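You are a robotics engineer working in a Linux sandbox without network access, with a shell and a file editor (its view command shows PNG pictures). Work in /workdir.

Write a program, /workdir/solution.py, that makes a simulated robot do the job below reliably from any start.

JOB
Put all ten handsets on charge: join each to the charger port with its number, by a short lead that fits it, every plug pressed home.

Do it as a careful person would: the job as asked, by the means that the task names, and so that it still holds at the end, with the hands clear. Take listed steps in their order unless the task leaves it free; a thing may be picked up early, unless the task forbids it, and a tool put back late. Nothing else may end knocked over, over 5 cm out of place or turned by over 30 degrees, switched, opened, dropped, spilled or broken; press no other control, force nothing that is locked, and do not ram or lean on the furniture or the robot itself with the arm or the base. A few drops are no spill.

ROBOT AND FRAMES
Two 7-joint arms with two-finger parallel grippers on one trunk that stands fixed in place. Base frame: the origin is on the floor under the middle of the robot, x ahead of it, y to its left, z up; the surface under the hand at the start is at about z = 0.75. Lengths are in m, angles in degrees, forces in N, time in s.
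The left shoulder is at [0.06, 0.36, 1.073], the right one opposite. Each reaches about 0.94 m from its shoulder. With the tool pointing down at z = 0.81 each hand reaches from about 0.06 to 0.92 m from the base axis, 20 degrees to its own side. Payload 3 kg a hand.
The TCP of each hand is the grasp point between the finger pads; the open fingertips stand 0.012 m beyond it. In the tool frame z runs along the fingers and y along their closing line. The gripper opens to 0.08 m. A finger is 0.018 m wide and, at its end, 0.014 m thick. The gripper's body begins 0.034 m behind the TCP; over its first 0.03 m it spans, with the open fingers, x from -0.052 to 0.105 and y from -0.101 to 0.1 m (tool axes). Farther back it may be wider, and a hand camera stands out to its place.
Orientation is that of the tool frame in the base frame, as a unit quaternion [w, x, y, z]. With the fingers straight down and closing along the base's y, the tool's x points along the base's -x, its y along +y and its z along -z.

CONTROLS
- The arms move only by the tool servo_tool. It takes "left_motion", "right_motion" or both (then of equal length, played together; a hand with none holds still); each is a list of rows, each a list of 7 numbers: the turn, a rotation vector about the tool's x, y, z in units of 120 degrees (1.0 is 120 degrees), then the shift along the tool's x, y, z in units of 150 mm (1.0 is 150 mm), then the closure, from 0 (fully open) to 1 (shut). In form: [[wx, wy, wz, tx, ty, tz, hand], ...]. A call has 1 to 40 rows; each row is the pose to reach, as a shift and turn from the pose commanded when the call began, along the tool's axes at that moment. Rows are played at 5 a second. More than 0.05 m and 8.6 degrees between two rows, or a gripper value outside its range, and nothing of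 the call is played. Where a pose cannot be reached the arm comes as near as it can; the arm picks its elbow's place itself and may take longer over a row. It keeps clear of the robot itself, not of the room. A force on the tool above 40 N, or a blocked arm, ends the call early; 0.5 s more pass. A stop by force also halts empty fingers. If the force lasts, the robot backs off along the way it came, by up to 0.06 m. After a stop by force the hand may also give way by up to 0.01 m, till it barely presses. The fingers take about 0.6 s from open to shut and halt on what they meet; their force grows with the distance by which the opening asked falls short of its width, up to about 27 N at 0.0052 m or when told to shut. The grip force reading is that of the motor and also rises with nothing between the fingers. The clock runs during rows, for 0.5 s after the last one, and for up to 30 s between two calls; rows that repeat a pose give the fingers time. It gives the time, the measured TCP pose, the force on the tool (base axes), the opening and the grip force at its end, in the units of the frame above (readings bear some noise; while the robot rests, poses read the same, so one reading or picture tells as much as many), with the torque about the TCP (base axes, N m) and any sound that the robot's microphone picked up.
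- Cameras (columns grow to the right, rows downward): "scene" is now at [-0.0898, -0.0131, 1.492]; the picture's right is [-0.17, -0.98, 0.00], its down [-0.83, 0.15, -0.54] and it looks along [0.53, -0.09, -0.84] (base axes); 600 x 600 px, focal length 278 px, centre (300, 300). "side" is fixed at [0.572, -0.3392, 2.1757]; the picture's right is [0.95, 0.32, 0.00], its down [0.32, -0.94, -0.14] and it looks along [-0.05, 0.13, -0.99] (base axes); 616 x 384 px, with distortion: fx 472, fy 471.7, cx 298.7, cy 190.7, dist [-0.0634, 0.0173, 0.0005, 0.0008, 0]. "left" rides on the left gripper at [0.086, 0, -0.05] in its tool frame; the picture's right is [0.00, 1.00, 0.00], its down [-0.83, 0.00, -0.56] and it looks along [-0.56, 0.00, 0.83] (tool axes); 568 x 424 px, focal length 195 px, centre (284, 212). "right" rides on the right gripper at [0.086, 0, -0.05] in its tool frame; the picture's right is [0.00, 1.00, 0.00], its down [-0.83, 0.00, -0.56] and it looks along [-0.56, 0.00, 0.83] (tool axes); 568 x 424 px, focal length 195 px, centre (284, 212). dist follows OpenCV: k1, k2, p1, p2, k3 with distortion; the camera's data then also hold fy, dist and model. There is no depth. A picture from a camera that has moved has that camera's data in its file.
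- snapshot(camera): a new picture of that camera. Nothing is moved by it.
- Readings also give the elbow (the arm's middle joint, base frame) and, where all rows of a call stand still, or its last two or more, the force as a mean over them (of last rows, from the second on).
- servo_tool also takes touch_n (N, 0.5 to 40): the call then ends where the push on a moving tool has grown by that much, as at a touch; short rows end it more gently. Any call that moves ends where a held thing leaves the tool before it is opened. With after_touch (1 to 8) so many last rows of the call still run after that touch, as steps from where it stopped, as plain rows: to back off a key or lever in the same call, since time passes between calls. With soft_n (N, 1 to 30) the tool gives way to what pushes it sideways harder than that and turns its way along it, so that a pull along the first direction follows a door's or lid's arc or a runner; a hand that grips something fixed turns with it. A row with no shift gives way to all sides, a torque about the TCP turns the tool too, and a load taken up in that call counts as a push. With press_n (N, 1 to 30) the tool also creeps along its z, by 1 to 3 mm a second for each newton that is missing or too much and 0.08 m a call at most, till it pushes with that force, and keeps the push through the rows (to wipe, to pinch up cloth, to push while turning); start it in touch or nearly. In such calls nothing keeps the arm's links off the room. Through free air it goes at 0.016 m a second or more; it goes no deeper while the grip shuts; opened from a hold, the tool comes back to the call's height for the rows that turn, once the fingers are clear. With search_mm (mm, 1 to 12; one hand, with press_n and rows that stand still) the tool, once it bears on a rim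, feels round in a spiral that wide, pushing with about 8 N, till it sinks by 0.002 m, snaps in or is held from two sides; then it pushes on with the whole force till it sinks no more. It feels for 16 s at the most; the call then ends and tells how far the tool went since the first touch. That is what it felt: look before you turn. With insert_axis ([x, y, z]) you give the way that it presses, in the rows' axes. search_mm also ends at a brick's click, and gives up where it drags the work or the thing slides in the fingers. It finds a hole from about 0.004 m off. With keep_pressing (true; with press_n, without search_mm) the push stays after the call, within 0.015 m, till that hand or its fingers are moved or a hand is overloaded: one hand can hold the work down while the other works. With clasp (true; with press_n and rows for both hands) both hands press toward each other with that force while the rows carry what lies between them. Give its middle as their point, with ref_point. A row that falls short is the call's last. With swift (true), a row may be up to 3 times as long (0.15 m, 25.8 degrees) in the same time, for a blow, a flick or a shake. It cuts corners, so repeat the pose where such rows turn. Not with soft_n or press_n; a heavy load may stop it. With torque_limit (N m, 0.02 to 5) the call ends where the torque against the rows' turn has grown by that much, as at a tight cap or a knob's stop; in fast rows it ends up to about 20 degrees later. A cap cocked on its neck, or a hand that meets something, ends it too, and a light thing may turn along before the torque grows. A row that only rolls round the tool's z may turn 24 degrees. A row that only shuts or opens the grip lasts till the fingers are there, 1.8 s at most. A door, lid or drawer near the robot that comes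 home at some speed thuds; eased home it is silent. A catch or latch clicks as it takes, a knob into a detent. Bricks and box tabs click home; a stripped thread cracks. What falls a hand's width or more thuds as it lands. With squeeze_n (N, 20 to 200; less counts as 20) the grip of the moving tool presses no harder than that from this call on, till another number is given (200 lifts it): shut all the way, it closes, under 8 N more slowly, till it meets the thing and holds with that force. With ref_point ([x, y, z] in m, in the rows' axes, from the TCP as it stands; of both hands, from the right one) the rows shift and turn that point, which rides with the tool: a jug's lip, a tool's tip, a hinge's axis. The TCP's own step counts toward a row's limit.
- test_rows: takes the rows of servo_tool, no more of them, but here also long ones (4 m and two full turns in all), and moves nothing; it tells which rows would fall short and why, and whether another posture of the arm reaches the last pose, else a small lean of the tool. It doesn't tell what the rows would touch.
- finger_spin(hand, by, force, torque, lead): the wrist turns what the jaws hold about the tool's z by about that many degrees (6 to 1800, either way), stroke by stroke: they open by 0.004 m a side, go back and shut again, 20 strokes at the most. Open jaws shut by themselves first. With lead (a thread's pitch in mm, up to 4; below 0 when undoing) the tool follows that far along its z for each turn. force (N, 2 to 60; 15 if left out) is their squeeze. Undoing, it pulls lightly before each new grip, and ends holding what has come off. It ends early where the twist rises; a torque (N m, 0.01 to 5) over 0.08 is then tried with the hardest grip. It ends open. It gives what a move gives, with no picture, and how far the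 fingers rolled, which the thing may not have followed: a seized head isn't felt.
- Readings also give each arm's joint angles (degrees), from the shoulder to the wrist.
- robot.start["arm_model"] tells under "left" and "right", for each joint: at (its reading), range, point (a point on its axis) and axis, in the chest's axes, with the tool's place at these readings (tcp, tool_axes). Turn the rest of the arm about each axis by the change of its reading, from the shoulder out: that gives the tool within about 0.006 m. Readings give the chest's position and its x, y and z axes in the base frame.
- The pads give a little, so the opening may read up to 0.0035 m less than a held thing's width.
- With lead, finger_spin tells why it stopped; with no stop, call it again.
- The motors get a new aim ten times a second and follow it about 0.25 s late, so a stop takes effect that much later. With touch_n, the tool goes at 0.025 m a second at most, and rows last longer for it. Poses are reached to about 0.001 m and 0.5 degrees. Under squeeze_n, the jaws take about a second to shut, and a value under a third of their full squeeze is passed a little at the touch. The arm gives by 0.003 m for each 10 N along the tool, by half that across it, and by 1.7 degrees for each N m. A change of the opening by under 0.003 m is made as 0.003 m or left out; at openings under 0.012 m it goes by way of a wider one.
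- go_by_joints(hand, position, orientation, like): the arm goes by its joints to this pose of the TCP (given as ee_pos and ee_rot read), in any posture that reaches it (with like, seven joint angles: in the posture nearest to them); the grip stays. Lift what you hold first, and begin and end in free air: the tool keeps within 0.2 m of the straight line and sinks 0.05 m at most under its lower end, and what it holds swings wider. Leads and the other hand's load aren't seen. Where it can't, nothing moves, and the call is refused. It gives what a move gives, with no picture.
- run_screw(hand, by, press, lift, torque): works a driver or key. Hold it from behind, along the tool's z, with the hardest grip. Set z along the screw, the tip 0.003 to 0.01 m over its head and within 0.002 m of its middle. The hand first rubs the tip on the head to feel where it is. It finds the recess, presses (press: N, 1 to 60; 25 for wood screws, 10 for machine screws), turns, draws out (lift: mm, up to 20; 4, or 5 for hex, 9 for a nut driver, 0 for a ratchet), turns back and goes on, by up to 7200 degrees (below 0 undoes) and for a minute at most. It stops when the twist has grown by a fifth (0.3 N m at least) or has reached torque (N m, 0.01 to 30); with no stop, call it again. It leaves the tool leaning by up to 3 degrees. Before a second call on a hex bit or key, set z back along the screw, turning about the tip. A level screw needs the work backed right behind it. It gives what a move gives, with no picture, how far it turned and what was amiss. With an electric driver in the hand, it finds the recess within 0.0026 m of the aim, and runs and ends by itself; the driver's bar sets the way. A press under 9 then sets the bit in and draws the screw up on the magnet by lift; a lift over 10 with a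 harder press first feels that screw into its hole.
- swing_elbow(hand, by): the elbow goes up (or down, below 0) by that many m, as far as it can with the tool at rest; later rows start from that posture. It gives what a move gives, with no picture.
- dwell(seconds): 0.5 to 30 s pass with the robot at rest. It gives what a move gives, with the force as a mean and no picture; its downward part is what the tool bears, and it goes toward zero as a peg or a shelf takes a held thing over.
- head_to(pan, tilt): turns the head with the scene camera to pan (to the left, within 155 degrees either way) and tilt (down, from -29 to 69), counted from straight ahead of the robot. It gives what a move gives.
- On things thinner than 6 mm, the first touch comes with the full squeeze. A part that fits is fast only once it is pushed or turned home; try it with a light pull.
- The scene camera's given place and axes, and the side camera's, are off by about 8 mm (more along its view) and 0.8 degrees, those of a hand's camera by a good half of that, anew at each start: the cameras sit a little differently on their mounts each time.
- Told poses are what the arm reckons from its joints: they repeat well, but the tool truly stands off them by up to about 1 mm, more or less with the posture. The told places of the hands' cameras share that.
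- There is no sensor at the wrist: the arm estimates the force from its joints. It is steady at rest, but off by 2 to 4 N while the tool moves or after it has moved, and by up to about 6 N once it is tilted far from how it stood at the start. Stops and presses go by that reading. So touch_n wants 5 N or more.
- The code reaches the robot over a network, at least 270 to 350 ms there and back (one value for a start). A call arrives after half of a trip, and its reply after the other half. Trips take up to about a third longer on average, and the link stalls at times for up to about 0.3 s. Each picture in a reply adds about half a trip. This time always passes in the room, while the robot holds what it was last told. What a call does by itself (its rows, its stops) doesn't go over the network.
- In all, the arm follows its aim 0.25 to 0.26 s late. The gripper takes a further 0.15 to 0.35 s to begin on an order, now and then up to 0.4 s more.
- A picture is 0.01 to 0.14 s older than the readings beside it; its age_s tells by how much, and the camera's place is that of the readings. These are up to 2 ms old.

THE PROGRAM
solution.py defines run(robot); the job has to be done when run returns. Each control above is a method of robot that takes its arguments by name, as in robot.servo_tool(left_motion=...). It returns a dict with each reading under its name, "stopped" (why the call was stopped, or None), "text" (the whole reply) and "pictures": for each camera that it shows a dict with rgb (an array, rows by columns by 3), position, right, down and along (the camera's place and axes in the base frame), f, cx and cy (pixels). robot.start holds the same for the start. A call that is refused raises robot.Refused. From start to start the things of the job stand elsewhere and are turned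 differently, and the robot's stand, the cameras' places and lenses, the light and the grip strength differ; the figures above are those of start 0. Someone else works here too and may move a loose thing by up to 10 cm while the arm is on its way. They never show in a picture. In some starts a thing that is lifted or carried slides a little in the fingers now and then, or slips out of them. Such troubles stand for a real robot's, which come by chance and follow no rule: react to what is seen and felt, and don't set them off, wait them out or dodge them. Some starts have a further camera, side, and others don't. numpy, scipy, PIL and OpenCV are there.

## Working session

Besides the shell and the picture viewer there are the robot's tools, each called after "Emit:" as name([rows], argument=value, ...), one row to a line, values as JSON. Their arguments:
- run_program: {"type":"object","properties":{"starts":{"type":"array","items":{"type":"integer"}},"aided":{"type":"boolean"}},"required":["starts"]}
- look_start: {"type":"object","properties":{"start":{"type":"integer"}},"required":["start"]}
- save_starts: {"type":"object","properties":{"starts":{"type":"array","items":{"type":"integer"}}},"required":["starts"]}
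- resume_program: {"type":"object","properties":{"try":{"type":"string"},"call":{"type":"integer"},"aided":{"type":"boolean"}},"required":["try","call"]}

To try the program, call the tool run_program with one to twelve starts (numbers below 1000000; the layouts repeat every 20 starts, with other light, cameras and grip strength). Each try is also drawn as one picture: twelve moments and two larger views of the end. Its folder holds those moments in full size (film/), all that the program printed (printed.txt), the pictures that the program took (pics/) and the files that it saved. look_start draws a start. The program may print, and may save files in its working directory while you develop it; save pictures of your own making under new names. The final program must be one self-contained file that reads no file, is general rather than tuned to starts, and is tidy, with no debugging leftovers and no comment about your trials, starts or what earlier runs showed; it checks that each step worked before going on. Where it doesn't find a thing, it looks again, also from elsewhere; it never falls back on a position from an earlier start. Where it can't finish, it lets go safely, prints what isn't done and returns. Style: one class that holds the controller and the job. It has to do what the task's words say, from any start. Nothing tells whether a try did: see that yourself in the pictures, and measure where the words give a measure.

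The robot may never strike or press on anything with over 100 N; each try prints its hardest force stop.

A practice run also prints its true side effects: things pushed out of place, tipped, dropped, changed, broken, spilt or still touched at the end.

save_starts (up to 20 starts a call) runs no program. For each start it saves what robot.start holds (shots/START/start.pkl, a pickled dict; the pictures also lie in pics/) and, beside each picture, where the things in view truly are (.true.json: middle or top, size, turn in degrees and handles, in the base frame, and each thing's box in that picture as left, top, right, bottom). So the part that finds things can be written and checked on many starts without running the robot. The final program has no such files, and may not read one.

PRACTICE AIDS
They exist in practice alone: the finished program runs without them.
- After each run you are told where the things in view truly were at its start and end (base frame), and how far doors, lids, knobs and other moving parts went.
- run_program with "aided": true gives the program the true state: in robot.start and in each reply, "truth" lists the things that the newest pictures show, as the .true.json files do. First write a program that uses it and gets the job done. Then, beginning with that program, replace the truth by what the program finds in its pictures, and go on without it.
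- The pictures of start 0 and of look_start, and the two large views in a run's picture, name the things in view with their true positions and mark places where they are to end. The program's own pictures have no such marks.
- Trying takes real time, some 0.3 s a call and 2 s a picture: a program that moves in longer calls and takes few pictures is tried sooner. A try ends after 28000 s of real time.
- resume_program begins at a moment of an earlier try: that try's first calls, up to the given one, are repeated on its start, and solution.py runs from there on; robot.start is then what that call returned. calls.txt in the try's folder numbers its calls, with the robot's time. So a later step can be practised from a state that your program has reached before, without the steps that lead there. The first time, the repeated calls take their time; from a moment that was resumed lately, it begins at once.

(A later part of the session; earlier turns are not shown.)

```bash
cd /workdir; cat src/b_vision.py
```

```text
# ---------------------------------------------------------------- vision

def project(view, points):
    q = (np.asarray(points) - view.p) @ view.R
    return q[..., :2] / np.maximum(q[..., 2:], 1e-3) * view.f + view.c


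def remounted(view, mount):
    """The view as it truly is, given its camera's shift and turn from the told place."""
    p, R = view.told
    return Thing(**{**vars(view), 'p': p + R @ mount[:3], 'R': R @ Rotation.from_rotvec(mount[3:]).as_matrix()})


def sample(image, pixels, border=0):
    flat = np.asarray(pixels, np.float32).reshape(-1, 2)
    padded = np.resize(flat, (-(-len(flat) // 1024), 1024, 2))
    values = cv2.remap(image, padded, None, cv2.INTER_LINEAR, borderValue=(border,) * 4)
    return values.reshape(-1, *image.shape[2:])[:len(flat)].reshape(pixels.shape[:-1] + image.shape[2:])


def find_pads(rgb):
    """Pixel centres of the two dark finger pads against a plain ground, or None."""
    grey = cv2.GaussianBlur(rgb.astype(np.float32).mean(2), (0, 0), 0.7)
    top, blobs, square = 245, [], np.ones((5, 5))
    for left, right in ((120, 250), (318, 448)):
        window = grey[top:372, left:right]
        smooth = cv2.blur(window, (15, 15))
        core = np.unravel_index(smooth.argmin(), smooth.shape)
        dark = window < 0.6 * smooth[core] + 0.4 * np.median(window)
        labels = cv2.connectedComponents(cv2.morphologyEx(dark.astype(np.uint8), cv2.MORPH_OPEN, square))[1]
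        blob = cv2.morphologyEx((labels == labels[core]).astype(np.uint8), cv2.MORPH_CLOSE, square)
        rows, columns = np.nonzero(blob)
        blobs.append((columns.mean() + left, rows.mean() + top, len(rows)))
    (u0, v0, n0), (u1, v1, n1) = blobs
    sound = abs(v0 - v1) < 6 and abs(n0 - n1) < 0.15 * n0 and 0.033 < n0 / (u1 - u0) ** 2 < 0.056
    return np.array([[u0, v0], [u1, v1]]) if sound else None


def plan_view(view, low, high, z, step):
    """The picture laid flat on the plane at height z: rows run along x, columns along y."""
    xs, ys = np.arange(low[0], high[0], step), np.arange(low[1], high[1], step)
    points = grid(xs, ys, [z]).reshape(len(xs), len(ys), 3)
    pixels = project(view, points).astype(np.float32)
    rgb = cv2.remap(view.rgb, pixels, None, cv2.INTER_CUBIC)
    seen = cv2.remap(view.clear, pixels, None, cv2.INTER_NEAREST) > 0
    return Thing(rgb=rgb, seen=seen, points=points, low=np.array(low[:2], float), step=step, eye=view.p)


def at(plan, image, points, border=0):
    return sample(image, ((points[..., :2] - plan.low) / plan.step)[..., ::-1], border)


def mark_leads(plan):
    """Give the plan its marks: how white, how black and how unlike the table each point is."""
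    rgb = plan.rgb.copy()
    rgb[~plan.seen] = np.median(rgb[plan.seen], 0)
    scale = plan.step / 0.002
    ground = cv2.medianBlur(cv2.resize(rgb, None, fx=scale, fy=scale, interpolation=cv2.INTER_AREA), 29)
    ground = np.log(cv2.resize(ground.astype(np.float32), rgb.shape[1::-1]) + 8)
    change = np.log(cv2.GaussianBlur(rgb.astype(np.float32), (0, 0), 0.6) + 8) - ground
    bluer = change[..., 2] - change[..., :2].mean(2)
    black = np.clip((np.clip(bluer, 0, 0.3) * 0.8 - change.mean(2) - 0.3) / 0.45, 0, 1)
    light = np.clip((change[..., 2] + 0.2) / 0.2, 0, 1)
    reach = np.ones((round(0.025 / plan.step) | 1,) * 2)
    peak = cv2.dilate(cv2.GaussianBlur(bluer * light * plan.seen, (0, 0), 0.0012 / plan.step), reach)
    neutral = np.clip((bluer / np.clip(cv2.blur(peak, reach.shape), 0.09, 0.3) - 0.25) / 0.5, 0, 1)
    white = neutral * light
    plan.marks = np.dstack([white, black, np.maximum(neutral, black)]) * plan.seen[..., None].astype(np.float32)


def plug_pattern(kind, on_edge, colour):
    """Sample points (along, across; from the middle of the body) and their weight for each mark. Seen aslant, a
    plug shows its sides: so also how far each point then moves outward, and how high over the middle it lies."""
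    length, width, thick, tip, tip_width, tip_thick = np.array(PLUGS[kind]) * 1000
    if on_edge:
        width, thick, tip_width, tip_thick = thick, width, tip_thick, tip_width
    end, half, tip_half, own = length / 2, width / 2, tip_width / 2, COLOURS.index(colour)

    def band(u0, u1, v0, v1, mark, weight, spread, lift=(0, 0)):
        us = np.linspace(u0, u1, max(2, round((u1 - u0) / 3.5) + 1))
        vs = np.linspace(v0, v1, max(2, round((v1 - v0) / 2.5) + 1))
        points = grid(us, np.r_[-vs, vs])
        weights = np.tile(np.eye(3)[mark] * weight / len(points), (len(points), 1))
        return points / 1000, weights, np.sign(points) * spread / 2000, np.ones_like(points) * lift / 2000

    parts = [band(1 - end, end - 1, 0.5, half - 0.7, own, 0.35, (0, 0), (thick, thick)),
             band(1 - end, end - 1, half - 2, half - 0.7, own, 0.3, (0, thick), (thick, 0)),
             band(0.7 - end, 2.5 - end, 0.5, half - 0.7, own, 0.08, (thick, 0)),
             band(-end - 22, -end - 1, 0.1, 0.7, own, 0.15, (0, 0)),
             band(end + 1, end + tip - 0.7, 0.1, max(tip_half - 1, 0.3), 2, 0.12, (tip_thick, 0)),
             band(-end, end, half + 0.7, half + 3, own, -0.6, (0, thick)),
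             band(-end - 6, -end - 0.7, 3.5, max(half, 5), own, -0.3, (thick, 0)),
             band(-end - 22, -end - 8, 4.5, 7, own, -0.1, (0, 0)),
             band(end + tip + 0.7, end + tip + 4, 0.1, half, own, -0.25, (tip_thick, 0)),
             band(end + 0.7, end + tip, tip_half + 1.5, half + 2, own, -0.1, (thick, tip_thick))]
    return [np.vstack(column) for column in zip(*parts)]


def placed(poses, offsets):
    """Where points given along and across a thing lie, for each of its poses (x, y, heading in degrees)."""
    c, s = np.cos(np.radians(poses[:, 2:])), np.sin(np.radians(poses[:, 2:]))
    u, v = offsets[..., 0], offsets[..., 1]
    return np.stack([poses[:, :1] + c * u - s * v, poses[:, 1:2] + s * u + c * v], -1)


def shapes_of(colours, wide=True):
    return [(kind, on_edge, colour) for colour in colours for kind in [colour] + ['wide'] * wide
            for on_edge in (False, True)]


def find_plugs(plan, shapes, least=0.5):
    """The plugs of these shapes (kind, on edge, colour) in a marked plan, best match first."""
    found = []
    stride, size = round(0.003 / plan.step), round(0.005 / plan.step) | 1
    for kind, on_edge, colour in shapes:
        offsets, weights, spread, lift = plug_pattern(kind, on_edge, colour)
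        height = PLUGS[kind][1 if on_edge else 2] / 2

        def rate(poses):
            slant = (poses[:, :2] - plan.eye[:2]) / (plan.eye[2] - TABLE)
            own_slant = placed(np.c_[0 * slant, -poses[:, 2]], slant[:, None])
            points = placed(poses, offsets + spread * np.abs(own_slant) + lift * own_slant)
            points = points + slant[:, None] * (height + TABLE - plan.points[0, 0, 2])
            return at(plan, plan.marks, points).reshape(len(poses), -1) @ weights.ravel()

        solid = cv2.blur(plan.marks[..., COLOURS.index(colour)], (size, size))[::stride, ::stride]
        seeds = plan.points[::stride, ::stride][solid > 0.55][:1500, :2]
        if not len(seeds):
            continue
        poses = [np.c_[seeds, np.full(len(seeds), yaw)] for yaw in range(0, 360, 15)]
        poses, scores = np.vstack(poses), np.concatenate([rate(p) for p in poses])
        for _ in range(16):
            if not len(poses) or scores.max() < least - 0.15:
                break
            pose = poses[scores.argmax()]
            far = np.linalg.norm(poses[:, :2] - pose[:2], axis=1) > 0.008
            poses, scores = poses[far], scores[far]
            trials = [pose, pose + [0, 0, 180]]
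            for reach in (1.5, 1.5, 0.7, 0.3):
                moves = grid(*[np.arange(-2, 3)] * 3) * [0.001, 0.001, 3] * reach
                trials = [(t + moves)[rate(t + moves).argmax()] for t in trials]
            results = rate(np.array(trials))
            x, y, yaw = trials[results.argmax()]
            middle = np.array([x, y, TABLE + height])
            found.append(Thing(kind=kind, on_edge=on_edge, colour=colour, score=results.max(), yaw=yaw % 360,
                               middle=middle, face=middle + heading(yaw) * PLUGS[kind][0] / 2, plan=plan))
    kept = []
    for plug in sorted(found, key=lambda p: -p.score):
        if plug.score > least and all(np.linalg.norm(plug.middle - k.middle) > 0.011 for k in kept):
            plug.cable = follow_cable(plan, plug)
            kept.append(plug)
    return kept


def follow_cable(plan, plug):
    """Poses (x, y, heading) every CABLE_STEP along the cable from a plug's rear, as far as it can be followed."""
    mark = np.ascontiguousarray(plan.marks[..., COLOURS.index(plug.colour)])
    ahead = np.arange(1, 7) * 0.002
    line, flanks = grid(ahead, [0]), grid(ahead, [-0.005, 0.005])
    rear = plug.middle - heading(plug.yaw) * (PLUGS[plug.kind][0] / 2 + 0.004)
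    pose, path, misses = np.array([*rear[:2], plug.yaw + 180]), [], 0
    bends = np.arange(-30, 31, 5)
    while len(path) < 45 and misses < 3:
        poses = pose + np.outer(bends, [0, 0, 1])
        scores = at(plan, mark, placed(poses, line)).mean(1) - 0.5 * at(plan, mark, placed(poses, flanks)).mean(1)
        best = (scores - 0.004 * np.abs(bends)).argmax()
        pose = poses[best] + heading(poses[best, 2]) * CABLE_STEP
        misses = misses + 1 if scores[best] < 0.22 else 0
        path.append(pose)
    return np.reshape(path[:len(path) - misses], (-1, 3))


def clutter(plan, pose, half):
    """How much else lies under and between the fingers at a grip on something of this half width."""
    p, R = pose
    across = np.arange(half + 0.002, PINCH / 2 + 0.015, 0.001)
    points = p + grid(np.linspace(-0.01, 0.01, 9), np.r_[-across, across], [0.008]) @ R.T
    return 40 * np.clip(at(plan, np.ascontiguousarray(plan.marks[..., 2]), points) - 0.3, 0, 1).mean()


def table_likeness(plan):
    """1 where the plan is about as light and as yellow as the table, 0 where it is far darker or greyer."""
    log = np.log(cv2.GaussianBlur(plan.rgb.astype(np.float32), (0, 0), 1.0) + 8)
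    light, yellow = log.mean(2), log[..., :2].mean(2) - log[..., 2]
    ahead = plan.seen & (np.abs(plan.points[..., :2] - [0.48, -0.1]) < [0.2, 0.35]).all(2)
    table = ahead & (light > np.median(light[ahead]))
    return np.minimum(np.clip((light - np.median(light[table]) + 0.8) / 0.35, 0, 1),
                      np.clip((yellow - np.median(yellow[table]) + 0.18) / 0.1, 0, 1))


def find_charger(view):
    """Rough (x, y, heading in degrees) of the middle of the row of ports: a dark bar on the light table."""
    plan = plan_view(view, (0.1, -0.7), (0.9, 0.5), (TABLE + PORT_Z) / 2, 0.002)
    light = table_likeness(plan)
    end = PITCH * (COUNT - 1) / 2 + 0.025
    along, deep = np.linspace(-end + 0.01, end - 0.01, 16), [-0.02, -0.008, 0.004]
    pairs = [(grid([-0.045, -0.034], along), grid([-0.022, 0.008], along))]
    pairs += [(grid(deep, [s * (end + 0.006), s * (end + 0.03)]), grid(deep, [s * (end - 0.006), s * (end - 0.03)]))
              for s in (-1, 1)]

    def rate(poses):
        steps = np.array([at(plan, light, placed(poses, outer)).mean(1) - at(plan, light, placed(poses, inner)).mean(1)
                          for outer, inner in pairs])
        return steps.min(0) + 0.5 * steps.mean(0)

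    poses = grid(np.arange(0.3, 0.7, 0.006), np.arange(-0.35, 0.15, 0.008), np.arange(-12, 13, 3))
    poses = poses[rate(poses).argmax()] + grid(*[np.arange(-4, 5)] * 3) * [0.0015, 0.002, 0.5]
    scores = rate(poses)
    return poses[scores.argmax()] if scores.max() > 0.7 else None


def hole_plan(view, low, high, z, kind):
    """A plan whose score tells how much darker a hole of this kind would be there than each of its four sides."""
    plan = plan_view(view, low, high, z, 0.0004)
    light = np.log(plan.rgb.max(2).astype(np.float32) + 12)
    half_x, half_y = np.array(HOLES[kind]) / 2
    x, y = np.meshgrid(*[np.arange(-24, 25) * plan.step] * 2, indexing='ij')

    def mean(area):
        return cv2.filter2D(light, -1, area.astype(np.float32) / area.sum())

    sides = [mean((s * u > a) & (s * u < a + 0.0016) & (np.abs(v) < b))
             for u, v, a, b in ((x, y, half_x, 0.7 * half_y), (y, x, half_y, 0.8 * half_x)) for s in (-1, 1)]
    inside = mean((np.abs(x) < half_x - 0.0004) & (np.abs(y) < half_y - 0.0005))
    score = 0.6 * np.min(sides, 0) + 0.4 * np.mean(sides, 0) - inside
    plan.score = cv2.GaussianBlur(score, (0, 0), 1.5) * plan.seen
    return plan


def best_hole(plan, point, reach):
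    """The best scoring point of a hole plan within reach of point, and its score (0 on the window's border)."""
    offsets = grid(*[np.linspace(-reach, reach, 41)] * 2)
    scores = at(plan, plan.score, point[:2] + offsets)
    offset = offsets[scores.argmax()]
    return np.r_[point[:2] + offset, plan.points[0, 0, 2]], scores.max() * (np.abs(offset).max() < reach)


def port_row():
    return np.c_[np.zeros(COUNT), PITCH * ((COUNT - 1) / 2 - np.arange(COUNT))]


def find_ports(view, rough):
    """Sightings (index, point) of the charger's ports near a rough (x, y, heading)."""
    plan = hole_plan(view, rough[:2] - [0.08, 0.22], rough[:2] + [0.08, 0.22], PORT_Z, 'wide')
    blurred = cv2.GaussianBlur(np.clip(plan.score, 0, 0.3), (0, 0), 2)
    poses = rough + grid(np.arange(-0.012, 0.0125, 0.001), np.arange(-0.018, 0.0185, 0.001), np.arange(-5, 5.1, 0.25))
    rows = placed(poses, port_row())
    row = rows[at(plan, blurred, rows).sum(1).argmax()]
    holes = [best_hole(plan, point, 0.003) for point in row]
    return [(i, point) for i, (point, score) in enumerate(holes) if score > 0.08]
```

```bash
cd /workdir; cat src/c_kin.py src/d_ctl.py
```

```text
# ---------------------------------------------------------------- arms

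HAND_POINTS = np.vstack([box_points(*box) for box in HAND_BOXES])
FINGER_POINTS = grid([-0.009, 0.009], np.array([-0.016, 0, 0, 0.016]) + np.repeat([-1, 1], 2) * PINCH / 2,
                     [-0.03, -0.01, 0.012])


def arm_chain(model, chest, side):
    axes = np.array(model['axis'], float)
    return Thing(side=side, at=np.radians(model['at']), limits=np.array(model['range'], float),
                 points=np.array(model['point']) + chest, axes=axes / np.linalg.norm(axes, axis=1)[:, None],
                 tcp=np.array(model['tcp']) + chest, R=np.array(model['tool_axes'], float).T)


def forward(arm, q):
    """The tool's pose, and each joint's point and axis, at the joint angles q (radians)."""
    R, t, points, axes = np.eye(3), np.zeros(3), [], []
    for point, axis, change in zip(arm.points, arm.axes, q - arm.at):
        points.append(R @ point + t)
        axes.append(R @ axis)
        R = R @ cv2.Rodrigues(axis * change)[0]
        t = points[-1] - R @ point
    return R @ arm.tcp + t, R @ arm.R, np.array(points), np.array(axes)


def swing(arm, p):
    """How far the arm is swung toward the other one when its tool is at p, in degrees."""
    return np.degrees(np.arctan2(arm.side * (arm.points[0, 1] - p[1]), p[0] - arm.points[0, 0]))


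def tilt_and_yaw(arm, pose):
    """The tool's tilt (a rotation vector) and its camera's heading, wound the way that the wrist must wind."""
    p, R = pose
    tilt = Rotation.align_vectors([R[:, 2]], [-Z])[0]
    x, y, _ = tilt.inv().apply(R[:, 0])
    return np.r_[tilt.as_rotvec(), wound(np.degrees(np.arctan2(y, x)), arm.side * (135 - swing(arm, p)))]


def posture(arm, pose):
    """The elbow-up joint angles (degrees) and joint points for a tool pose, or None where there are none."""
    p, R = pose
    swung = swing(arm, p)
    q = np.radians([0.8 * swung, 0, 0.2 * swung, 130, 0, 55, arm.side * tilt_and_yaw(arm, pose)[3] - 180 + swung])
    for _ in range(25):
        tcp, axes_now, points, axes = forward(arm, q)
        miss = np.r_[p - tcp, 0.3 * cv2.Rodrigues(R @ axes_now.T)[0].ravel()]
        if np.linalg.norm(miss) < 5e-4:
            return wound(np.degrees(q), arm.limits.mean(1)), points
        J = np.vstack([np.cross(axes, tcp - points).T, 0.3 * axes.T])
        step = J.T @ np.linalg.solve(J @ J.T + 2e-4 * np.eye(6), miss)
        q = q + step * min(1, 0.4 / np.abs(step).max())
    return None


def route(arm, start, via, end, step=0.046):
    """Evenly spaced poses from start through the points via to end, turning the way that the wrist allows."""
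    points = np.array([start[0], *via, end[0]])
    gone = np.r_[0, np.cumsum(np.linalg.norm(np.diff(points, axis=0), axis=1))]
    first, last = tilt_and_yaw(arm, start), tilt_and_yaw(arm, end)
    degrees = np.linalg.norm(np.r_[np.degrees(last - first)[:3], last[3] - first[3]])
    way = []
    for share in np.linspace(0, 1, int(max(gone[-1] / step, degrees / 7.6)) + 2)[1:]:
        *tilt, yaw = first + (last - first) * share
        way.append((np.array([np.interp(share * gone[-1], gone, column) for column in points.T]),
                    Rotation.from_rotvec(tilt).as_matrix() @ tool(yaw)))
    return way


class Setback(Exception):
    """A step didn't work; the job may try it again."""


class ChargingJob:
    """The controller of both arms, and the job that they do."""

    def __init__(self, robot):
        self.robot = robot
        self.state = dict(robot.start)
        chest = np.array(self.state['chest position'])
        self.arms = {hand: arm_chain(self.state['arm_model'][hand], chest, SIDE[hand]) for hand in HANDS}
        self.opening = {hand: OPEN for hand in HANDS}
        self.held = {hand: None for hand in HANDS}
        self.mount = {hand: np.zeros(6) for hand in HANDS}      # each camera's true place, less the told one
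        self.origin, self.yaw = np.zeros(3), 0.0                # of the station's frame
        self.slots = []
        self.loose = {}                                         # plugs by the zone that they were last seen in
        self.changed = set(ZONES)                               # zones that want a new look

    # ------------------------------------------------------------ controller

    def call(self, control, **arguments):
        reply = getattr(self.robot, control)(**arguments)
        self.state.update(reply)
        return reply

    def pose(self, hand):
        w, x, y, z = self.state[hand + '_ee_rot']
        return np.array(self.state[hand + '_ee_pos'], float), Rotation.from_quat([x, y, z, w]).as_matrix()

    def width(self, hand):
        return self.state[hand + '_gripper_width']

    def row(self, hand, p, R):
        p0, R0 = self.pose(hand)
        spin = np.degrees(Rotation.from_matrix(R0.T @ R).as_rotvec()) / 120
        return [float(v) for v in (*spin, *(R0.T @ (p - p0) / 0.15), 1 - self.opening[hand] / OPEN)]

    def trace(self, hand, way):
        """One pose for each row along straight lines through the poses of way."""
        poses = [self.pose(hand)]
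        for p, R, *slow in way:
            p0, R0 = poses[-1]
            spin = Rotation.from_matrix(R0.T @ R).as_rotvec()
            count = int(max(np.linalg.norm(p - p0) / min([0.047, *slow]), angle_between(R0, R) / 8.3)) + 1
            poses += [(p0 + (p - p0) * i / count, R0 @ Rotation.from_rotvec(spin * i / count).as_matrix())
                      for i in range(1, count + 1)]
        return poses[1:]

    def move(self, ways, strict=True):
        """Move each hand through its poses (p, R), or (p, R, length of a row) for a slower stretch."""
        traces = {hand: self.trace(hand, way) for hand, way in ways.items()}
        length = max(map(len, traces.values()))
        traces = {hand: poses + poses[-1:] * (length - len(poses)) for hand, poses in traces.items()}
        while length:
            count = min(length, 40)
            for hand, poses in traces.items():
                turned = [angle_between(self.pose(hand)[1], R) > 160 for _, R in poses[:count]]
                count = max(1, turned.index(True)) if any(turned) else count
            self.play({hand: poses[:count] for hand, poses in traces.items()})
            for hand, poses in traces.items():
                if not self.stands_at(hand, poses[count - 1]):
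                    self.play({hand: self.trace(hand, [(*poses[count - 1], 0.03)])[:40]})
                if not self.stands_at(hand, poses[count - 1]):
                    if strict:
                        raise Setback(f'the {hand} hand fell short of its aim')
                    return
            traces, length = {hand: poses[count:] for hand, poses in traces.items()}, length - count

    def play(self, traces):
        reply = self.call('servo_tool', **{hand + '_motion': [self.row(hand, *pose) for pose in poses]
                                           for hand, poses in traces.items()})
        if reply['stopped']:
            raise Setback(reply['stopped'])

    def stands_at(self, hand, pose):
        p, R = self.pose(hand)
        return np.linalg.norm(p - pose[0]) < 0.02 and angle_between(R, pose[1]) < 6

    def grip(self, hand, opening):
        self.opening[hand] = opening
        self.move({hand: [self.pose(hand)]})
        return self.width(hand)

    def within_reach(self, hand, pose):
        """The pose, or the nearest one that the arm can take toward the middle of its reach."""
        outward = (pose[0] - self.arms[hand].points[0]) * [1, 1, 0]
        poses = ((pose[0] + (0.5 * unit(outward) - outward) * share, pose[1]) for share in np.arange(0, 0.7, 0.05))
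        return next((near for near in poses if self.strain(hand, near) < 0.6), pose)

    def above(self, hand, pose):
        """The poses that lead up from this one to where the hand is over everything, with room to turn."""
        top = pose if pose[0][2] > HIGH - 0.01 else self.within_reach(hand, at_height(pose, HIGH))
        u, v, z = self.local(top[0])
        poses = [pose, top, (self.place(min(u, BACK - 0.14), max(v, RIGHT + 0.14), z), pose[1])]
        return [pose] + [now for before, now in zip(poses, poses[1:]) if np.linalg.norm(now[0] - before[0]) > 0.01]

    def way_to(self, hand, pose):
        """The way of an empty hand to a pose: up, over everything, and down."""
        rise, descent = self.above(hand, self.pose(hand)), self.above(hand, pose)[::-1]
        return rise[1:] + route(self.arms[hand], rise[-1], [], descent[0]) + descent[1:]

    def swing_to(self, hand, pose):
        """Go to a pose through free air by the joints, which also brings the elbow up."""
        found = posture(self.arms[hand], pose)
        x, y, z, w = Rotation.from_matrix(pose[1]).as_quat().tolist()
        try:
            reply = self.call('go_by_joints', hand=hand, position=pose[0].tolist(), orientation=[w, x, y, z],
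                              **({'like': found[0].tolist()} if found else {}))
            if reply['stopped']:
                raise Setback(reply['stopped'])
        except self.robot.Refused:
            self.move({hand: route(self.arms[hand], self.pose(hand), [], pose)})

    def park(self, hand):
        pose = np.array([0.36, SIDE[hand] * 0.4, 1.4]), tool(SIDE[hand] * 130)
        if np.linalg.norm(self.pose(hand)[0] - pose[0]) > 0.03:
            rise = self.above(hand, self.pose(hand))[1:]
            if rise:
                self.move({hand: rise}, strict=False)
            self.swing_to(hand, pose)

    def travel(self, hand, pose):
        self.park(OTHER[hand])
        self.move({hand: self.way_to(hand, pose)})

    def look(self, hand):
        picture = self.call('snapshot', camera=hand)['pictures'][hand]
        told = np.array(picture['position']), np.column_stack([picture['right'], picture['down'], picture['along']])
        view = remounted(Thing(rgb=picture['rgb'], f=picture['f'], c=np.array([picture['cx'], picture['cy']]) - 0.5,
                               told=told, hand=hand, tool=self.pose(hand)), self.mount[hand])
        p, R = view.tool
        fingertips = project(view, p + R @ [0.011, 0, 0.013])[1]
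        view.clear = np.zeros(view.rgb.shape[:2], np.uint8)
        view.clear[2:int(fingertips) - 2, 2:-2] = 1
        return view

    # ------------------------------------------------------------ the station

    def place(self, u, v, z):
        """A point of the station's frame, in the base frame."""
        return self.origin + heading(self.yaw) * u + heading(self.yaw + 90) * v + Z * z

    def local(self, points):
        return (points - self.origin) @ np.column_stack([heading(self.yaw), heading(self.yaw + 90), Z])

    def sight_pads(self):
        """Where each camera sees its own finger pads, held up before the wall."""
        sightings = {}
        for x, z, lean in ((0.36, 1.33, 0), (0.4, 1.4, 20), (0.33, 1.25, -15)):
            hands = [hand for hand in HANDS if hand not in sightings]
            if hands:
                poses = {hand: (np.array([x, SIDE[hand] * 0.36, z]), tool(180, lean)) for hand in hands}
                self.move({hand: route(self.arms[hand], self.pose(hand), [], poses[hand]) for hand in hands})
            for hand in hands:
                view = self.look(hand)
                pixels = find_pads(view.rgb)
                if pixels is not None:
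                    sightings[hand] = view, pixels
        return list(sightings.values())

    def calibrate(self, pads, ports):
        """Fit the cameras' mounts and the station's frame to the sightings of pads and ports."""
        def misses(x):
            mounts = dict(zip(HANDS, x[3:].reshape(2, 6)))
            row = np.c_[placed(x[None, :3], port_row())[0], np.full(COUNT, PORT_Z)]
            parts = [mount / MOUNT_SPREAD for mount in mounts.values()]
            parts += [(project(remounted(view, mounts[view.hand]), view.tool[0] + PADS_AT @ view.tool[1].T) - pixels) / 0.4
                      for view, pixels in pads]
            parts += [(project(remounted(view, mounts[view.hand]), row[indices]) - pixels) / 0.5
                      for view, indices, pixels in ports]
            return np.concatenate([part.ravel() for part in parts])

        x = np.r_[self.origin[:2], self.yaw, self.mount['left'], self.mount['right']]
        x = least_squares(misses, x, loss='soft_l1', x_scale=np.r_[0.01, 0.01, 1, MOUNT_SPREAD, MOUNT_SPREAD]).x
        self.origin, self.yaw, self.mount = np.r_[x[:2], 0], x[2], dict(zip(HANDS, x[3:].reshape(2, 6)))

    def locate_charger(self):
        for eye in ((0.42, -0.12, 1.15), (0.4, -0.03, 1.18), (0.44, -0.22, 1.2)):
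            self.move({'right': route(self.arms['right'], self.pose('right'), [], camera_pose(eye, 180, -20))})
            rough = find_charger(self.look('right'))
            if rough is not None:
                self.origin, self.yaw = np.r_[rough[:2], 0], rough[2]
                return
        raise Setback('the charger was not found')

    def survey(self):
        """Find the station, its ports and the handsets' sockets, and true up the cameras on the way."""
        pads = self.sight_pads()
        self.calibrate(pads, [])
        self.locate_charger()
        views, ports = [], []
        for hand in ('right', 'left'):
            side = SIDE[hand]
            for v, yaw in ((-0.11, 180), (0, 180), (0, 110), (0.12, 180)):
                self.park(OTHER[hand])
                pose = self.within_reach(hand, camera_pose(self.place(0.03, side * v, 1.025), side * yaw, -15))
                self.move({hand: [pose] if views and views[-1].hand == hand else self.way_to(hand, pose)})
                view = self.look(hand)
                near = [(i, p) for i, p in find_ports(view, np.r_[self.origin[:2], self.yaw]) if abs(p - view.p)[1] < 0.16]
                if len(near) > 3:
                    ports.append((view, [i for i, _ in near], project(view, [p for _, p in near])))
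                views.append(view)
        if len({i for _, indices, _ in ports for i in indices}) < COUNT:
            raise Setback('not all ports were found')
        self.calibrate(pads, ports)
        views = [remounted(view, self.mount[view.hand]) for view in views]
        self.slots = [self.find_slot(views, index, v) for index, (_, v) in enumerate(port_row())]

    def find_slot(self, views, index, v):
        """A port, the socket of the handset with its number, and the colour of the lead that fits that socket."""
        about, options = self.place(SOCKET_BACK, v, 0), []
        for colour in COLOURS:
            holes = [best_hole(hole_plan(view, about - 0.02, about + 0.02, SOCKET_Z[colour], colour), about, 0.005)
                     for view in views if abs(view.p - about)[1] < 0.11]
            holes = [(point, score) for point, score in holes if score > 0.2]
            if holes:
                options.append((sum(score for _, score in holes), colour, np.median([p for p, _ in holes], 0)))
        if not options:
            raise Setback(f'the socket of handset {index + 1} was not found')
        _, colour, socket = max(options, key=lambda option: option[0])
        return Thing(number=index + 1, v=v, port=self.place(0, v, PORT_Z), socket=socket, colour=colour, ends_in=0)
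```

```bash
cd /workdir; cat dev/dbg.py dev/j3.py dev/x1.py dev/lg.sh dev/show.py dev/off.py dev/ed.py; ls runs
```

```text
import pickle, time, functools, traceback
def brief(a):
    if isinstance(a, Thing):
        if hasattr(a, 'score'): return '<%s %s%s %.2f (%.4f,%.4f) %d c%d>' % (a.colour[0], a.kind, ' edge' * a.on_edge, a.score, *a.face[:2], a.yaw, len(a.cable))
        if hasattr(a, 'number'): return '<slot %d>' % a.number
        if hasattr(a, 'along'): return '<held %s face %s w %.4f>' % (a.kind, np.round(a.face, 4), a.width)
        return '<>'
    if isinstance(a, (list, tuple)): return '[' + ' '.join(map(brief, a)) + ']'
    if isinstance(a, np.ndarray):
        if a.shape == (3, 3): return 'R(yaw %d z %s)' % (np.degrees(np.arctan2(a[1, 0], a[0, 0])), np.round(a[:, 2], 2))
        return str(np.round(a, 4))
    if isinstance(a, float): return '%.3f' % a
    return '' if callable(a) else str(a)
class Dbg(ChargingJob):
    TRACED = 'survey scan look_closely pick fetch take_lead choose_plug hand_over press_home plug_in_wide find_free_end plug_in_small recover relay unplug set_down inspect'.split()
    def __init__(s, robot):
        s.logf = open('log.txt', 'w'); s.n = 0; s.t0 = time.time(); s.stack = []; s.truth = []
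        super().__init__(robot)
        for name in s.TRACED:
            if hasattr(s, name): setattr(s, name, s.traced(name, getattr(s, name)))
    def traced(s, name, f):
        def g(*a, **k):
            if name in ('plug_in_wide', 'plug_in_small'): s.save()
            s.log('>' * (len(s.stack) + 1), name, brief(a)); s.stack.append(name)
            try: r = f(*a, **k)
            except Setback as e:
                if not hasattr(e, 'seen'): e.seen = 1; s.log('!!! SETBACK in', name, e)
                raise
            finally: s.stack.pop()
            if r is not None or name in ('pick', 'hand_over'): s.log('<' * (len(s.stack) + 1), name, brief(r), brief(list(s.held.values())))
            return r
        return g
    def save(s):
        light = lambda p: Thing(**{**vars(p), 'plan': None})
        d = {k: getattr(s, k) for k in ('opening', 'held', 'mount', 'origin', 'yaw', 'slots')}
        d['loose'] = {z: [light(p) for p in P] for z, P in s.loose.items()}; d['arms'] = s.arms
        pickle.dump(d, open('s%04d.pkl' % s.n, 'wb'))
    def log(s, *a):
        with np.printoptions(precision=4, suppress=True, linewidth=200):
            print(*a, file=s.logf, flush=True)
    def call(s, control, **kw):
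        r = super().call(control, **kw); s.n += 1
        hs = [h for h in HANDS if h + '_motion' in kw or kw.get('hand') == h]
        txt = r.get('text', '')
        extra = [l.replace('tool went since the first touch','') for l in txt.split('\n') if 'heard' in l or 'first touch' in l or 'search' in l or 'short' in l[:60] or 'reach' in l[:80]]
        s.log('#%d t=%.1f r=%d %s' % (s.n, s.state['t'], time.time() - s.t0, control[:5]),
              *['%s=%s' % (k[:5], len(v) if 'motion' in k else v) for k, v in kw.items() if k not in ('position', 'orientation', 'like', 'insert_axis')],
              *['| p=%s w=%.4f F=%s q=%s' % (s.state[h + '_ee_pos'], s.width(h), s.state[h + '_force'], np.round(s.state[h + '_joint angles']).astype(int).tolist()) for h in hs],
              'STOP ' + r['stopped'].replace('stopped in row','').replace('; the commanded pose is now the measured one','').replace('it sank and bears again, or is held from two sides','sank') if r.get('stopped') else '', *extra)
        if r.get('truth'): s.truth = r['truth']
        return r
    PEEK = False
    def move(s, ways, **k):
        super().move(ways, **k)
        if s.PEEK and any(0.001 < s.width(h) < 0.02 for h in HANDS) and not all(len(w) == 1 and np.allclose(w[0][0], s.pose(h)[0], atol=0.002) and s.opening[h] == 0 and not s.held[h] for h, w in ways.items()) and s.stack[-1] in s.PEEK:
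            s.peek('scene', *[h for h in HANDS if s.pose(h)[0][2] < 1.2])
    def press_home(s, hand, hole, yaw):
        s.peek(hand); return super().press_home(hand, hole, yaw)
    def peek(s, *cams):
        for c in cams:
            r = s.call('snapshot', camera=c)
            T = [t for t in r.get('truth') or [] if t['centre'][2] > 0.758 and 'plug' in t['name'] and s.PEEK]
            if T: s.log('    TRUTH', *['%s %s y%s t%s;' % (t['name'][:7], t['centre'], t.get('yaw'), t.get('tilt')) for t in T])
    def look(s, hand):
        v = super().look(hand)
        pickle.dump(dict(vars(v), rgb=None, clear=int(v.clear[:, 100].sum()), tag=s.stack[-1] if s.stack else '', mount=s.mount[hand], origin=s.origin, yaw=s.yaw, truth=s.truth), open('v%04d.pkl' % s.n, 'wb'))
        return v

STATE = None
def run(robot):
    j = Dbg(robot)
    try:
        if STATE:
            import base64, zlib
            vars(j).update(pickle.loads(zlib.decompress(base64.b64decode(STATE))))
            j.loose = {z: P for z, P in j.loose.items()}
        else:
            j.survey()
            j.log(j.origin, j.yaw, j.mount, [(s.colour, j.local(s.socket)) for s in j.slots])
        for slot in j.order():
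            if slot.ends_in == 2: continue
            j.connect(slot)
            j.peek('right', 'scene')
            if slot.ends_in < 2: break
        for hand in HANDS: j.park(hand)
        print([s.ends_in for s in j.slots], round(j.state['t']))
    except Exception:
        traceback.print_exc(limit=-2)
        j.peek('left', 'right', 'scene')

STATE = None
PSI = 180
def run(robot):
    import base64, zlib
    j = Dbg(robot)
    vars(j).update(pickle.loads(zlib.decompress(base64.b64decode(STATE))))
    try:
        slot = j.slots[8]; v = slot.v; slot.ends_in = 0
        j.opening = {'right': 0, 'left': PINCH}
        j.held = {'left': None, 'right': Thing(kind='wide', face=np.array([-0.002, 0, 0.009]), along=X, width=j.width('right'), by_edges=True, bend=1)}
        options = [(abs(u + 0.11) / 0.03 + abs(y) / 0.05, j.place(u, 0, CARRY - 0.03) * [1, 0, 1] + Y * y, 270, 45)
                   for u, y in grid([-0.13, -0.11, -0.09], [-0.06, -0.03, 0, 0.03])]
        j.move({'right': j.way_to_front('right', j.plan_meeting('right', options))})
        j.hand_over('right'); j.peek('left')
        arm = j.arms['left']; U = lambda u, dv, z, yaw: j.upright('left', j.place(u, v + dv, z), yaw)
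        if PSI == 0: P = [U(-0.17, 0.23, 1.04, 0), U(-0.17, 0.14, 0.97, 10), U(-0.1, 0.05, 0.88, 110), U(-0.04, 0.01, 0.82, 180)]
        else: P = [U(-0.09, 0.16, 1.04, 180), U(-0.04, 0.01, 0.82, 180)]
        j.move({'left': route(arm, j.pose('left'), [], P[0], 0.03)}); j.peek('left')
        for a, b in zip(P, P[1:]):
            j.move({'left': route(arm, a, [], b, 0.025)}); j.peek('left')
        j.move({'left': [(*j.upright('left', slot.port + Z * 0.02, 180), 0.015)]})
        j.press_home('left', slot.port, 180)
        slot.ends_in, j.held['left'] = 1, None
        j.grip('left', 0.024)
        p, R = j.pose('left')
        j.move({'left': [(p - R[:, 2] * 0.04, R, 0.015), (p - R[:, 2] * 0.2, R, 0.03)]})
        try: j.pick('left', j.find_free_end(slot), 0.9)
        except Setback as e: print(e)
        start = raised(j.pose('left'), 0.04)
        meeting = j.plan_meeting('left', j.meetings_near(slot))
        j.move({'left': [(*start, 0.015)] + route(arm, start, [], meeting, 0.03)})
        j.hand_over('left')
        arm = j.arms['right']
        over = j.upright('right', j.place(-0.02, v + 0.03, 0.945), 270)
        j.move({'right': route(arm, j.pose('right'), [], over, 0.03)}); j.peek('right')
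        j.move({'right': [(*j.upright('right', np.r_[slot.socket[:2], 0.945], 270), 0.03)]}); j.peek('right')
        j.move({'left': j.way_to('left', camera_pose(j.place(-0.14, v + 0.2, 1.0), -45, -50))})
        for yaw in (270, 225, 180, 135, 95):
            j.move({'right': route(arm, j.pose('right'), [], j.upright('right', np.r_[slot.socket[:2], 0.925], yaw), 0.03)}); j.peek('right', 'left')
    except Exception:
        traceback.print_exc(limit=-2)
        j.peek('left', 'right', 'scene')
#!/bin/bash
# short log: dev/lg.sh rundir  (events only)
grep -E "^(>|<|!)|STOP|heard" /workdir/runs/$1/log.txt | grep -vE "^>+ (look_closely|take_lead|choose_plug|press_home|find_free)|^<+ scan" | sed -E 's/ F=\[[^]]*\]//; s/ \[None None\]//; s/servo //' | cut -c1-${2:-150}
# usage: show.py run cols zoom n1 n2 ... | a-b
exec(open('/workdir/dev/off.py').read())
a=sys.argv[4:]; ns=tuple(map(int,a[0].split('-'))) if '-' in a[0] else list(map(int,a))
show(sys.argv[1],ns,int(sys.argv[2]),float(sys.argv[3]))
import pickle,glob,json,time,sys,os,copy,traceback
exec(''.join(open(f).read() for f in sorted(glob.glob('/workdir/src/[a-y]_*.py')))+open('/workdir/dev/dbg.py').read())
np.set_printoptions(precision=4,suppress=True,linewidth=170)
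def rundir(d):
    d=str(d); g=glob.glob(f'/workdir/runs/{d}') or sorted(glob.glob(f'/workdir/runs/{d.zfill(3)}_*')); return g[0]
def draw(plan,plugs,z=1.0):
    im=plan.rgb.copy(); im[~plan.seen]//=2; im=cv2.resize(im,None,fx=z,fy=z,interpolation=cv2.INTER_CUBIC)
    for p in plugs:
        L,w,t,tip=PLUGS[p.kind][:4]; h=(t if p.on_edge else w)/2+0.002
        o=np.array([[0,h],[tip+0.002,0],[0,-h],[-L,-h],[-L,h]])
        q=((placed(np.array([[*p.face[:2],p.yaw]]),o)[0]-plan.low)/plan.step+0.5)[:,::-1]*z-0.5
        col=(255,0,0) if p.kind=='wide' else (0,0,255)
        cv2.polylines(im,[np.round(q*8).astype(np.int32)],True,col,1,cv2.LINE_AA,3)
        for c in p.cable: cv2.circle(im,tuple(int(v) for v in (c[:2]-plan.low)[::-1]/plan.step*z),1,(0,200,0),-1)
        cv2.putText(im,'%d%s'%(p.score*100,'e' if p.on_edge else ''),tuple(int(v) for v in q[3]+[6,0]),0,0.4,col,1)
    return im
def pics(d):
    """call number -> picture file"""
    d=rundir(d); G=sorted(glob.glob(d+'/pics/*.png'),key=lambda g:int(os.path.basename(g).split('_')[0]))
    N=[int(l.split()[0][1:]) for l in open(d+'/log.txt') if l.startswith('#') and ' snaps ' in l]
    return dict(zip(N,G[len(G)-len(N):]))
def views(d,tag=None,hand=None,n=None):
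    out=[]; P=pics(d); d=rundir(d)
    for f in sorted(glob.glob(d+'/v*.pkl')):
        k=int(f[-8:-4])
        if n is not None and k not in np.atleast_1d(n): continue
        v=Thing(**pickle.load(open(f,'rb'))); v.n=k; v.run=d
        if (tag and v.tag not in tag.split()) or (hand and v.hand!=hand): continue
        v.file=P[k]; v.rgb=cv2.imread(v.file)[...,::-1].copy(); c=np.zeros(v.rgb.shape[:2],np.uint8); c[2:v.clear+2,2:-2]=1; v.clear=c
        out.append(v)
    return out
def job(v=None,start=0):
    j=ChargingJob(Thing(start=pickle.load(open(f'/workdir/shots/{start}/start.pkl','rb'))))
    if v is not None: j.origin,j.yaw=v.origin,v.yaw
    return j
def tile(ims,cols,out='/workdir/tmp/m.png',z=1):
    h=max(i.shape[0] for i in ims);w=max(i.shape[1] for i in ims); W=np.zeros((h*-(-len(ims)//cols),w*cols,3),np.uint8)
    for k,i in enumerate(ims): W[k//cols*h:k//cols*h+i.shape[0],k%cols*w:k%cols*w+i.shape[1]]=i
    cv2.imwrite(out,cv2.resize(W[...,::-1],None,fx=z,fy=z,interpolation=cv2.INTER_AREA if z<1 else cv2.INTER_CUBIC))
def show(d,ns,cols=3,z=1,out='/workdir/tmp/m.png'):
    P=pics(d); ims=[]
    for n in (ns if not isinstance(ns,tuple) else [k for k in P if ns[0]<=k<=ns[1]]):
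        im=cv2.imread(P[n])[...,::-1].copy()
        if im.shape[0]==600: im=cv2.resize(im[130:400,110:472],(568,424),interpolation=cv2.INTER_CUBIC)
        cv2.putText(im,'%d %s'%(n,P[n].split('_')[-1][:-4]),(4,16),0,0.55,(255,255,0),2); ims.append(im)
    tile(ims,cols,out,z)
def sub(f,a,b):
    f='/workdir/src/'+{'a':'a_head','b':'b_vision','c':'c_kin','d':'d_ctl','e':'e_job','z':'z_run'}[f]+'.py'
    s=open(f).read(); assert s.count(a)==1,(s.count(a),f,a); open(f,'w').write(s.replace(a,b))
def put(f,name,new):
    """replace the def called name (method or function) by new text"""
    import re
    f='/workdir/src/'+{'a':'a_head','b':'b_vision','c':'c_kin','d':'d_ctl','e':'e_job','z':'z_run'}[f]+'.py'
    s=open(f).read(); m=re.search(r'^( *)def %s\('%name,s,re.M); assert m,name
    ind=m.group(1); n=re.search(r'^ {0,%d}\S'%len(ind),s[m.end():].split('\n',1)[1],re.M)
    start=m.start(); base=m.end()+s[m.end():].index('\n')+1
    end=base+n.start() if n else len(s)
    gap=('\n' if ind else '\n\n') if n else ''
    open(f,'w').write(s[:start]+(new.strip('\n')+'\n'+gap if new.strip() else '')+s[end:])
002_start1
003_start0
004_start0
005_start0
006_start0
007_start0
008_start0
009_start1
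009_start13
009_start3
009_start4
009_start7
009_start8
010_start10
010_start11
010_start2
010_start5
010_start6
010_start9
011_start0
012_start0
013_start0
014_start0
014_start5
014_start9
015_start0
015_start5
015_start9
016_start0
017_start0
```

View /workdir/start0/pics/000_scene.png

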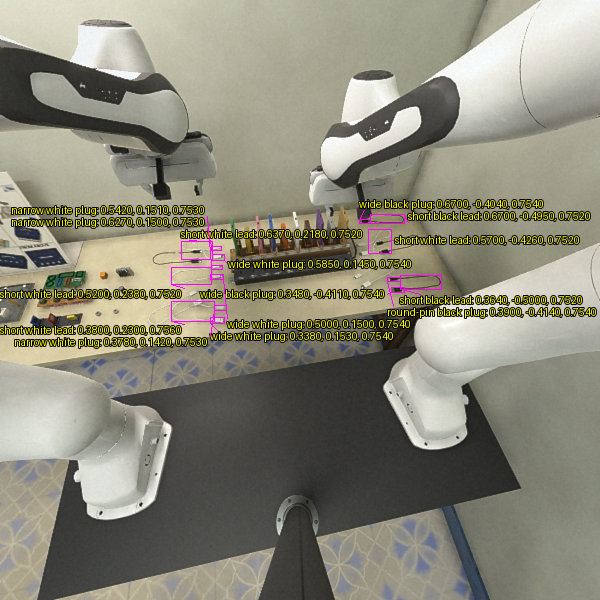

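```bash
cd /workdir; python3 -c "
import cv2
im=cv2.imread('shots/0/pics/000_side.png') if __import__('os').path.exists('shots/0/pics/000_side.png') else None
print(im is None)
"; ls shots/0 shots/0/pics runs/015_start0 | head -60; dev/lg.sh 015_start0 130 | head -120
```

```text
False
runs/015_start0:
calls.txt
film
film.png
log.txt
pics
printed.txt
s0024.pkl
s0066.pkl
s0078.pkl
s0090.pkl
s0102.pkl
solution.py
v0002.pkl
v0003.pkl
v0005.pkl
v0008.pkl
v0010.pkl
v0012.pkl
v0014.pkl
v0018.pkl
v0020.pkl
v0022.pkl
v0024.pkl
v0026.pkl
v0030.pkl
v0032.pkl
v0036.pkl
v0046.pkl
v0048.pkl
v0068.pkl
v0070.pkl
v0080.pkl
v0082.pkl
v0092.pkl
v0094.pkl
v0104.pkl
v0106.pkl

shots/0:
pics
start.pkl

shots/0/pics:
000_left.json
000_left.png
000_left.true.json
000_right.json
000_right.png
000_right.true.json
000_scene.json
000_scene.png
000_scene.true.json
000_side.json
000_side.png
000_side.true.json
> survey []
> plug_in_wide [<slot 9>]
>>>> scan [left front]
>>>> scan [front]
>>>> scan [right front]
<<< choose_plug [right front <b wide 0.83 (0.3494,-0.4005) 86 c45>]
>>> fetch [<b wide 0.83 (0.3494,-0.4005) 86 c45>]
<<<< look_closely <b wide 0.86 (0.3481,-0.3999) 86 c15>
>>>> scan [front]
<<< choose_plug [front <b wide 0.88 (0.3465,-0.1542) 279 c45>]
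>>> pick [right <b wide 0.88 (0.3465,-0.1542) 279 c45> 1.090]
<<<< look_closely <b wide 0.82 (0.3463,-0.1569) 278 c10>
<<< pick None [None <held wide face [-0.002   0.      0.0087] w 0.0152>]
>> hand_over [right]
<< hand_over None [<held wide face [0.0036 0.     0.0243] w 0.0074> None]
#64 t=156.1 r=161 left_=10 press=16 searc=5 | p=[0.4767, -0.2366, 0.8003] w=0.0074 q=[33, 54, 31, 87, -61, 47, 94] STOP  10 (left 
> plug_in_small [<slot 9>]
<< find_free_end <b black 0.82 (0.3610,-0.1142) 96 c25>
>> pick [left <b black 0.82 (0.3610,-0.1142) 96 c25> 0.900]
<<< look_closely <b black 0.77 (0.3602,-0.1163) 97 c5>
!!! SETBACK in pick the fingers hold something else
> recover [<slot 9>]
> plug_in_small [<slot 9>]
<< find_free_end <b black 0.85 (0.3599,-0.1142) 96 c25>
>> pick [left <b black 0.85 (0.3599,-0.1142) 96 c25> 0.900]
<<< look_closely <b black 0.77 (0.3591,-0.1166) 99 c5>
!!! SETBACK in pick the fingers hold something else
> recover [<slot 9>]
> plug_in_small [<slot 9>]
<< find_free_end <b black 0.83 (0.3602,-0.1145) 96 c25>
>> pick [left <b black 0.83 (0.3602,-0.1145) 96 c25> 0.900]
<<< look_closely <b black 0.78 (0.3590,-0.1157) 98 c5>
!!! SETBACK in pick the fingers hold something else
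> recover [<slot 9>]
> plug_in_small [<slot 9>]
<< find_free_end <b black 0.85 (0.3593,-0.1141) 97 c26>
>> pick [left <b black 0.85 (0.3593,-0.1141) 97 c26> 0.900]
<<< look_closely <b black 0.76 (0.3586,-0.1162) 98 c5>
!!! SETBACK in pick the fingers hold something else
> recover [<slot 9>]
```

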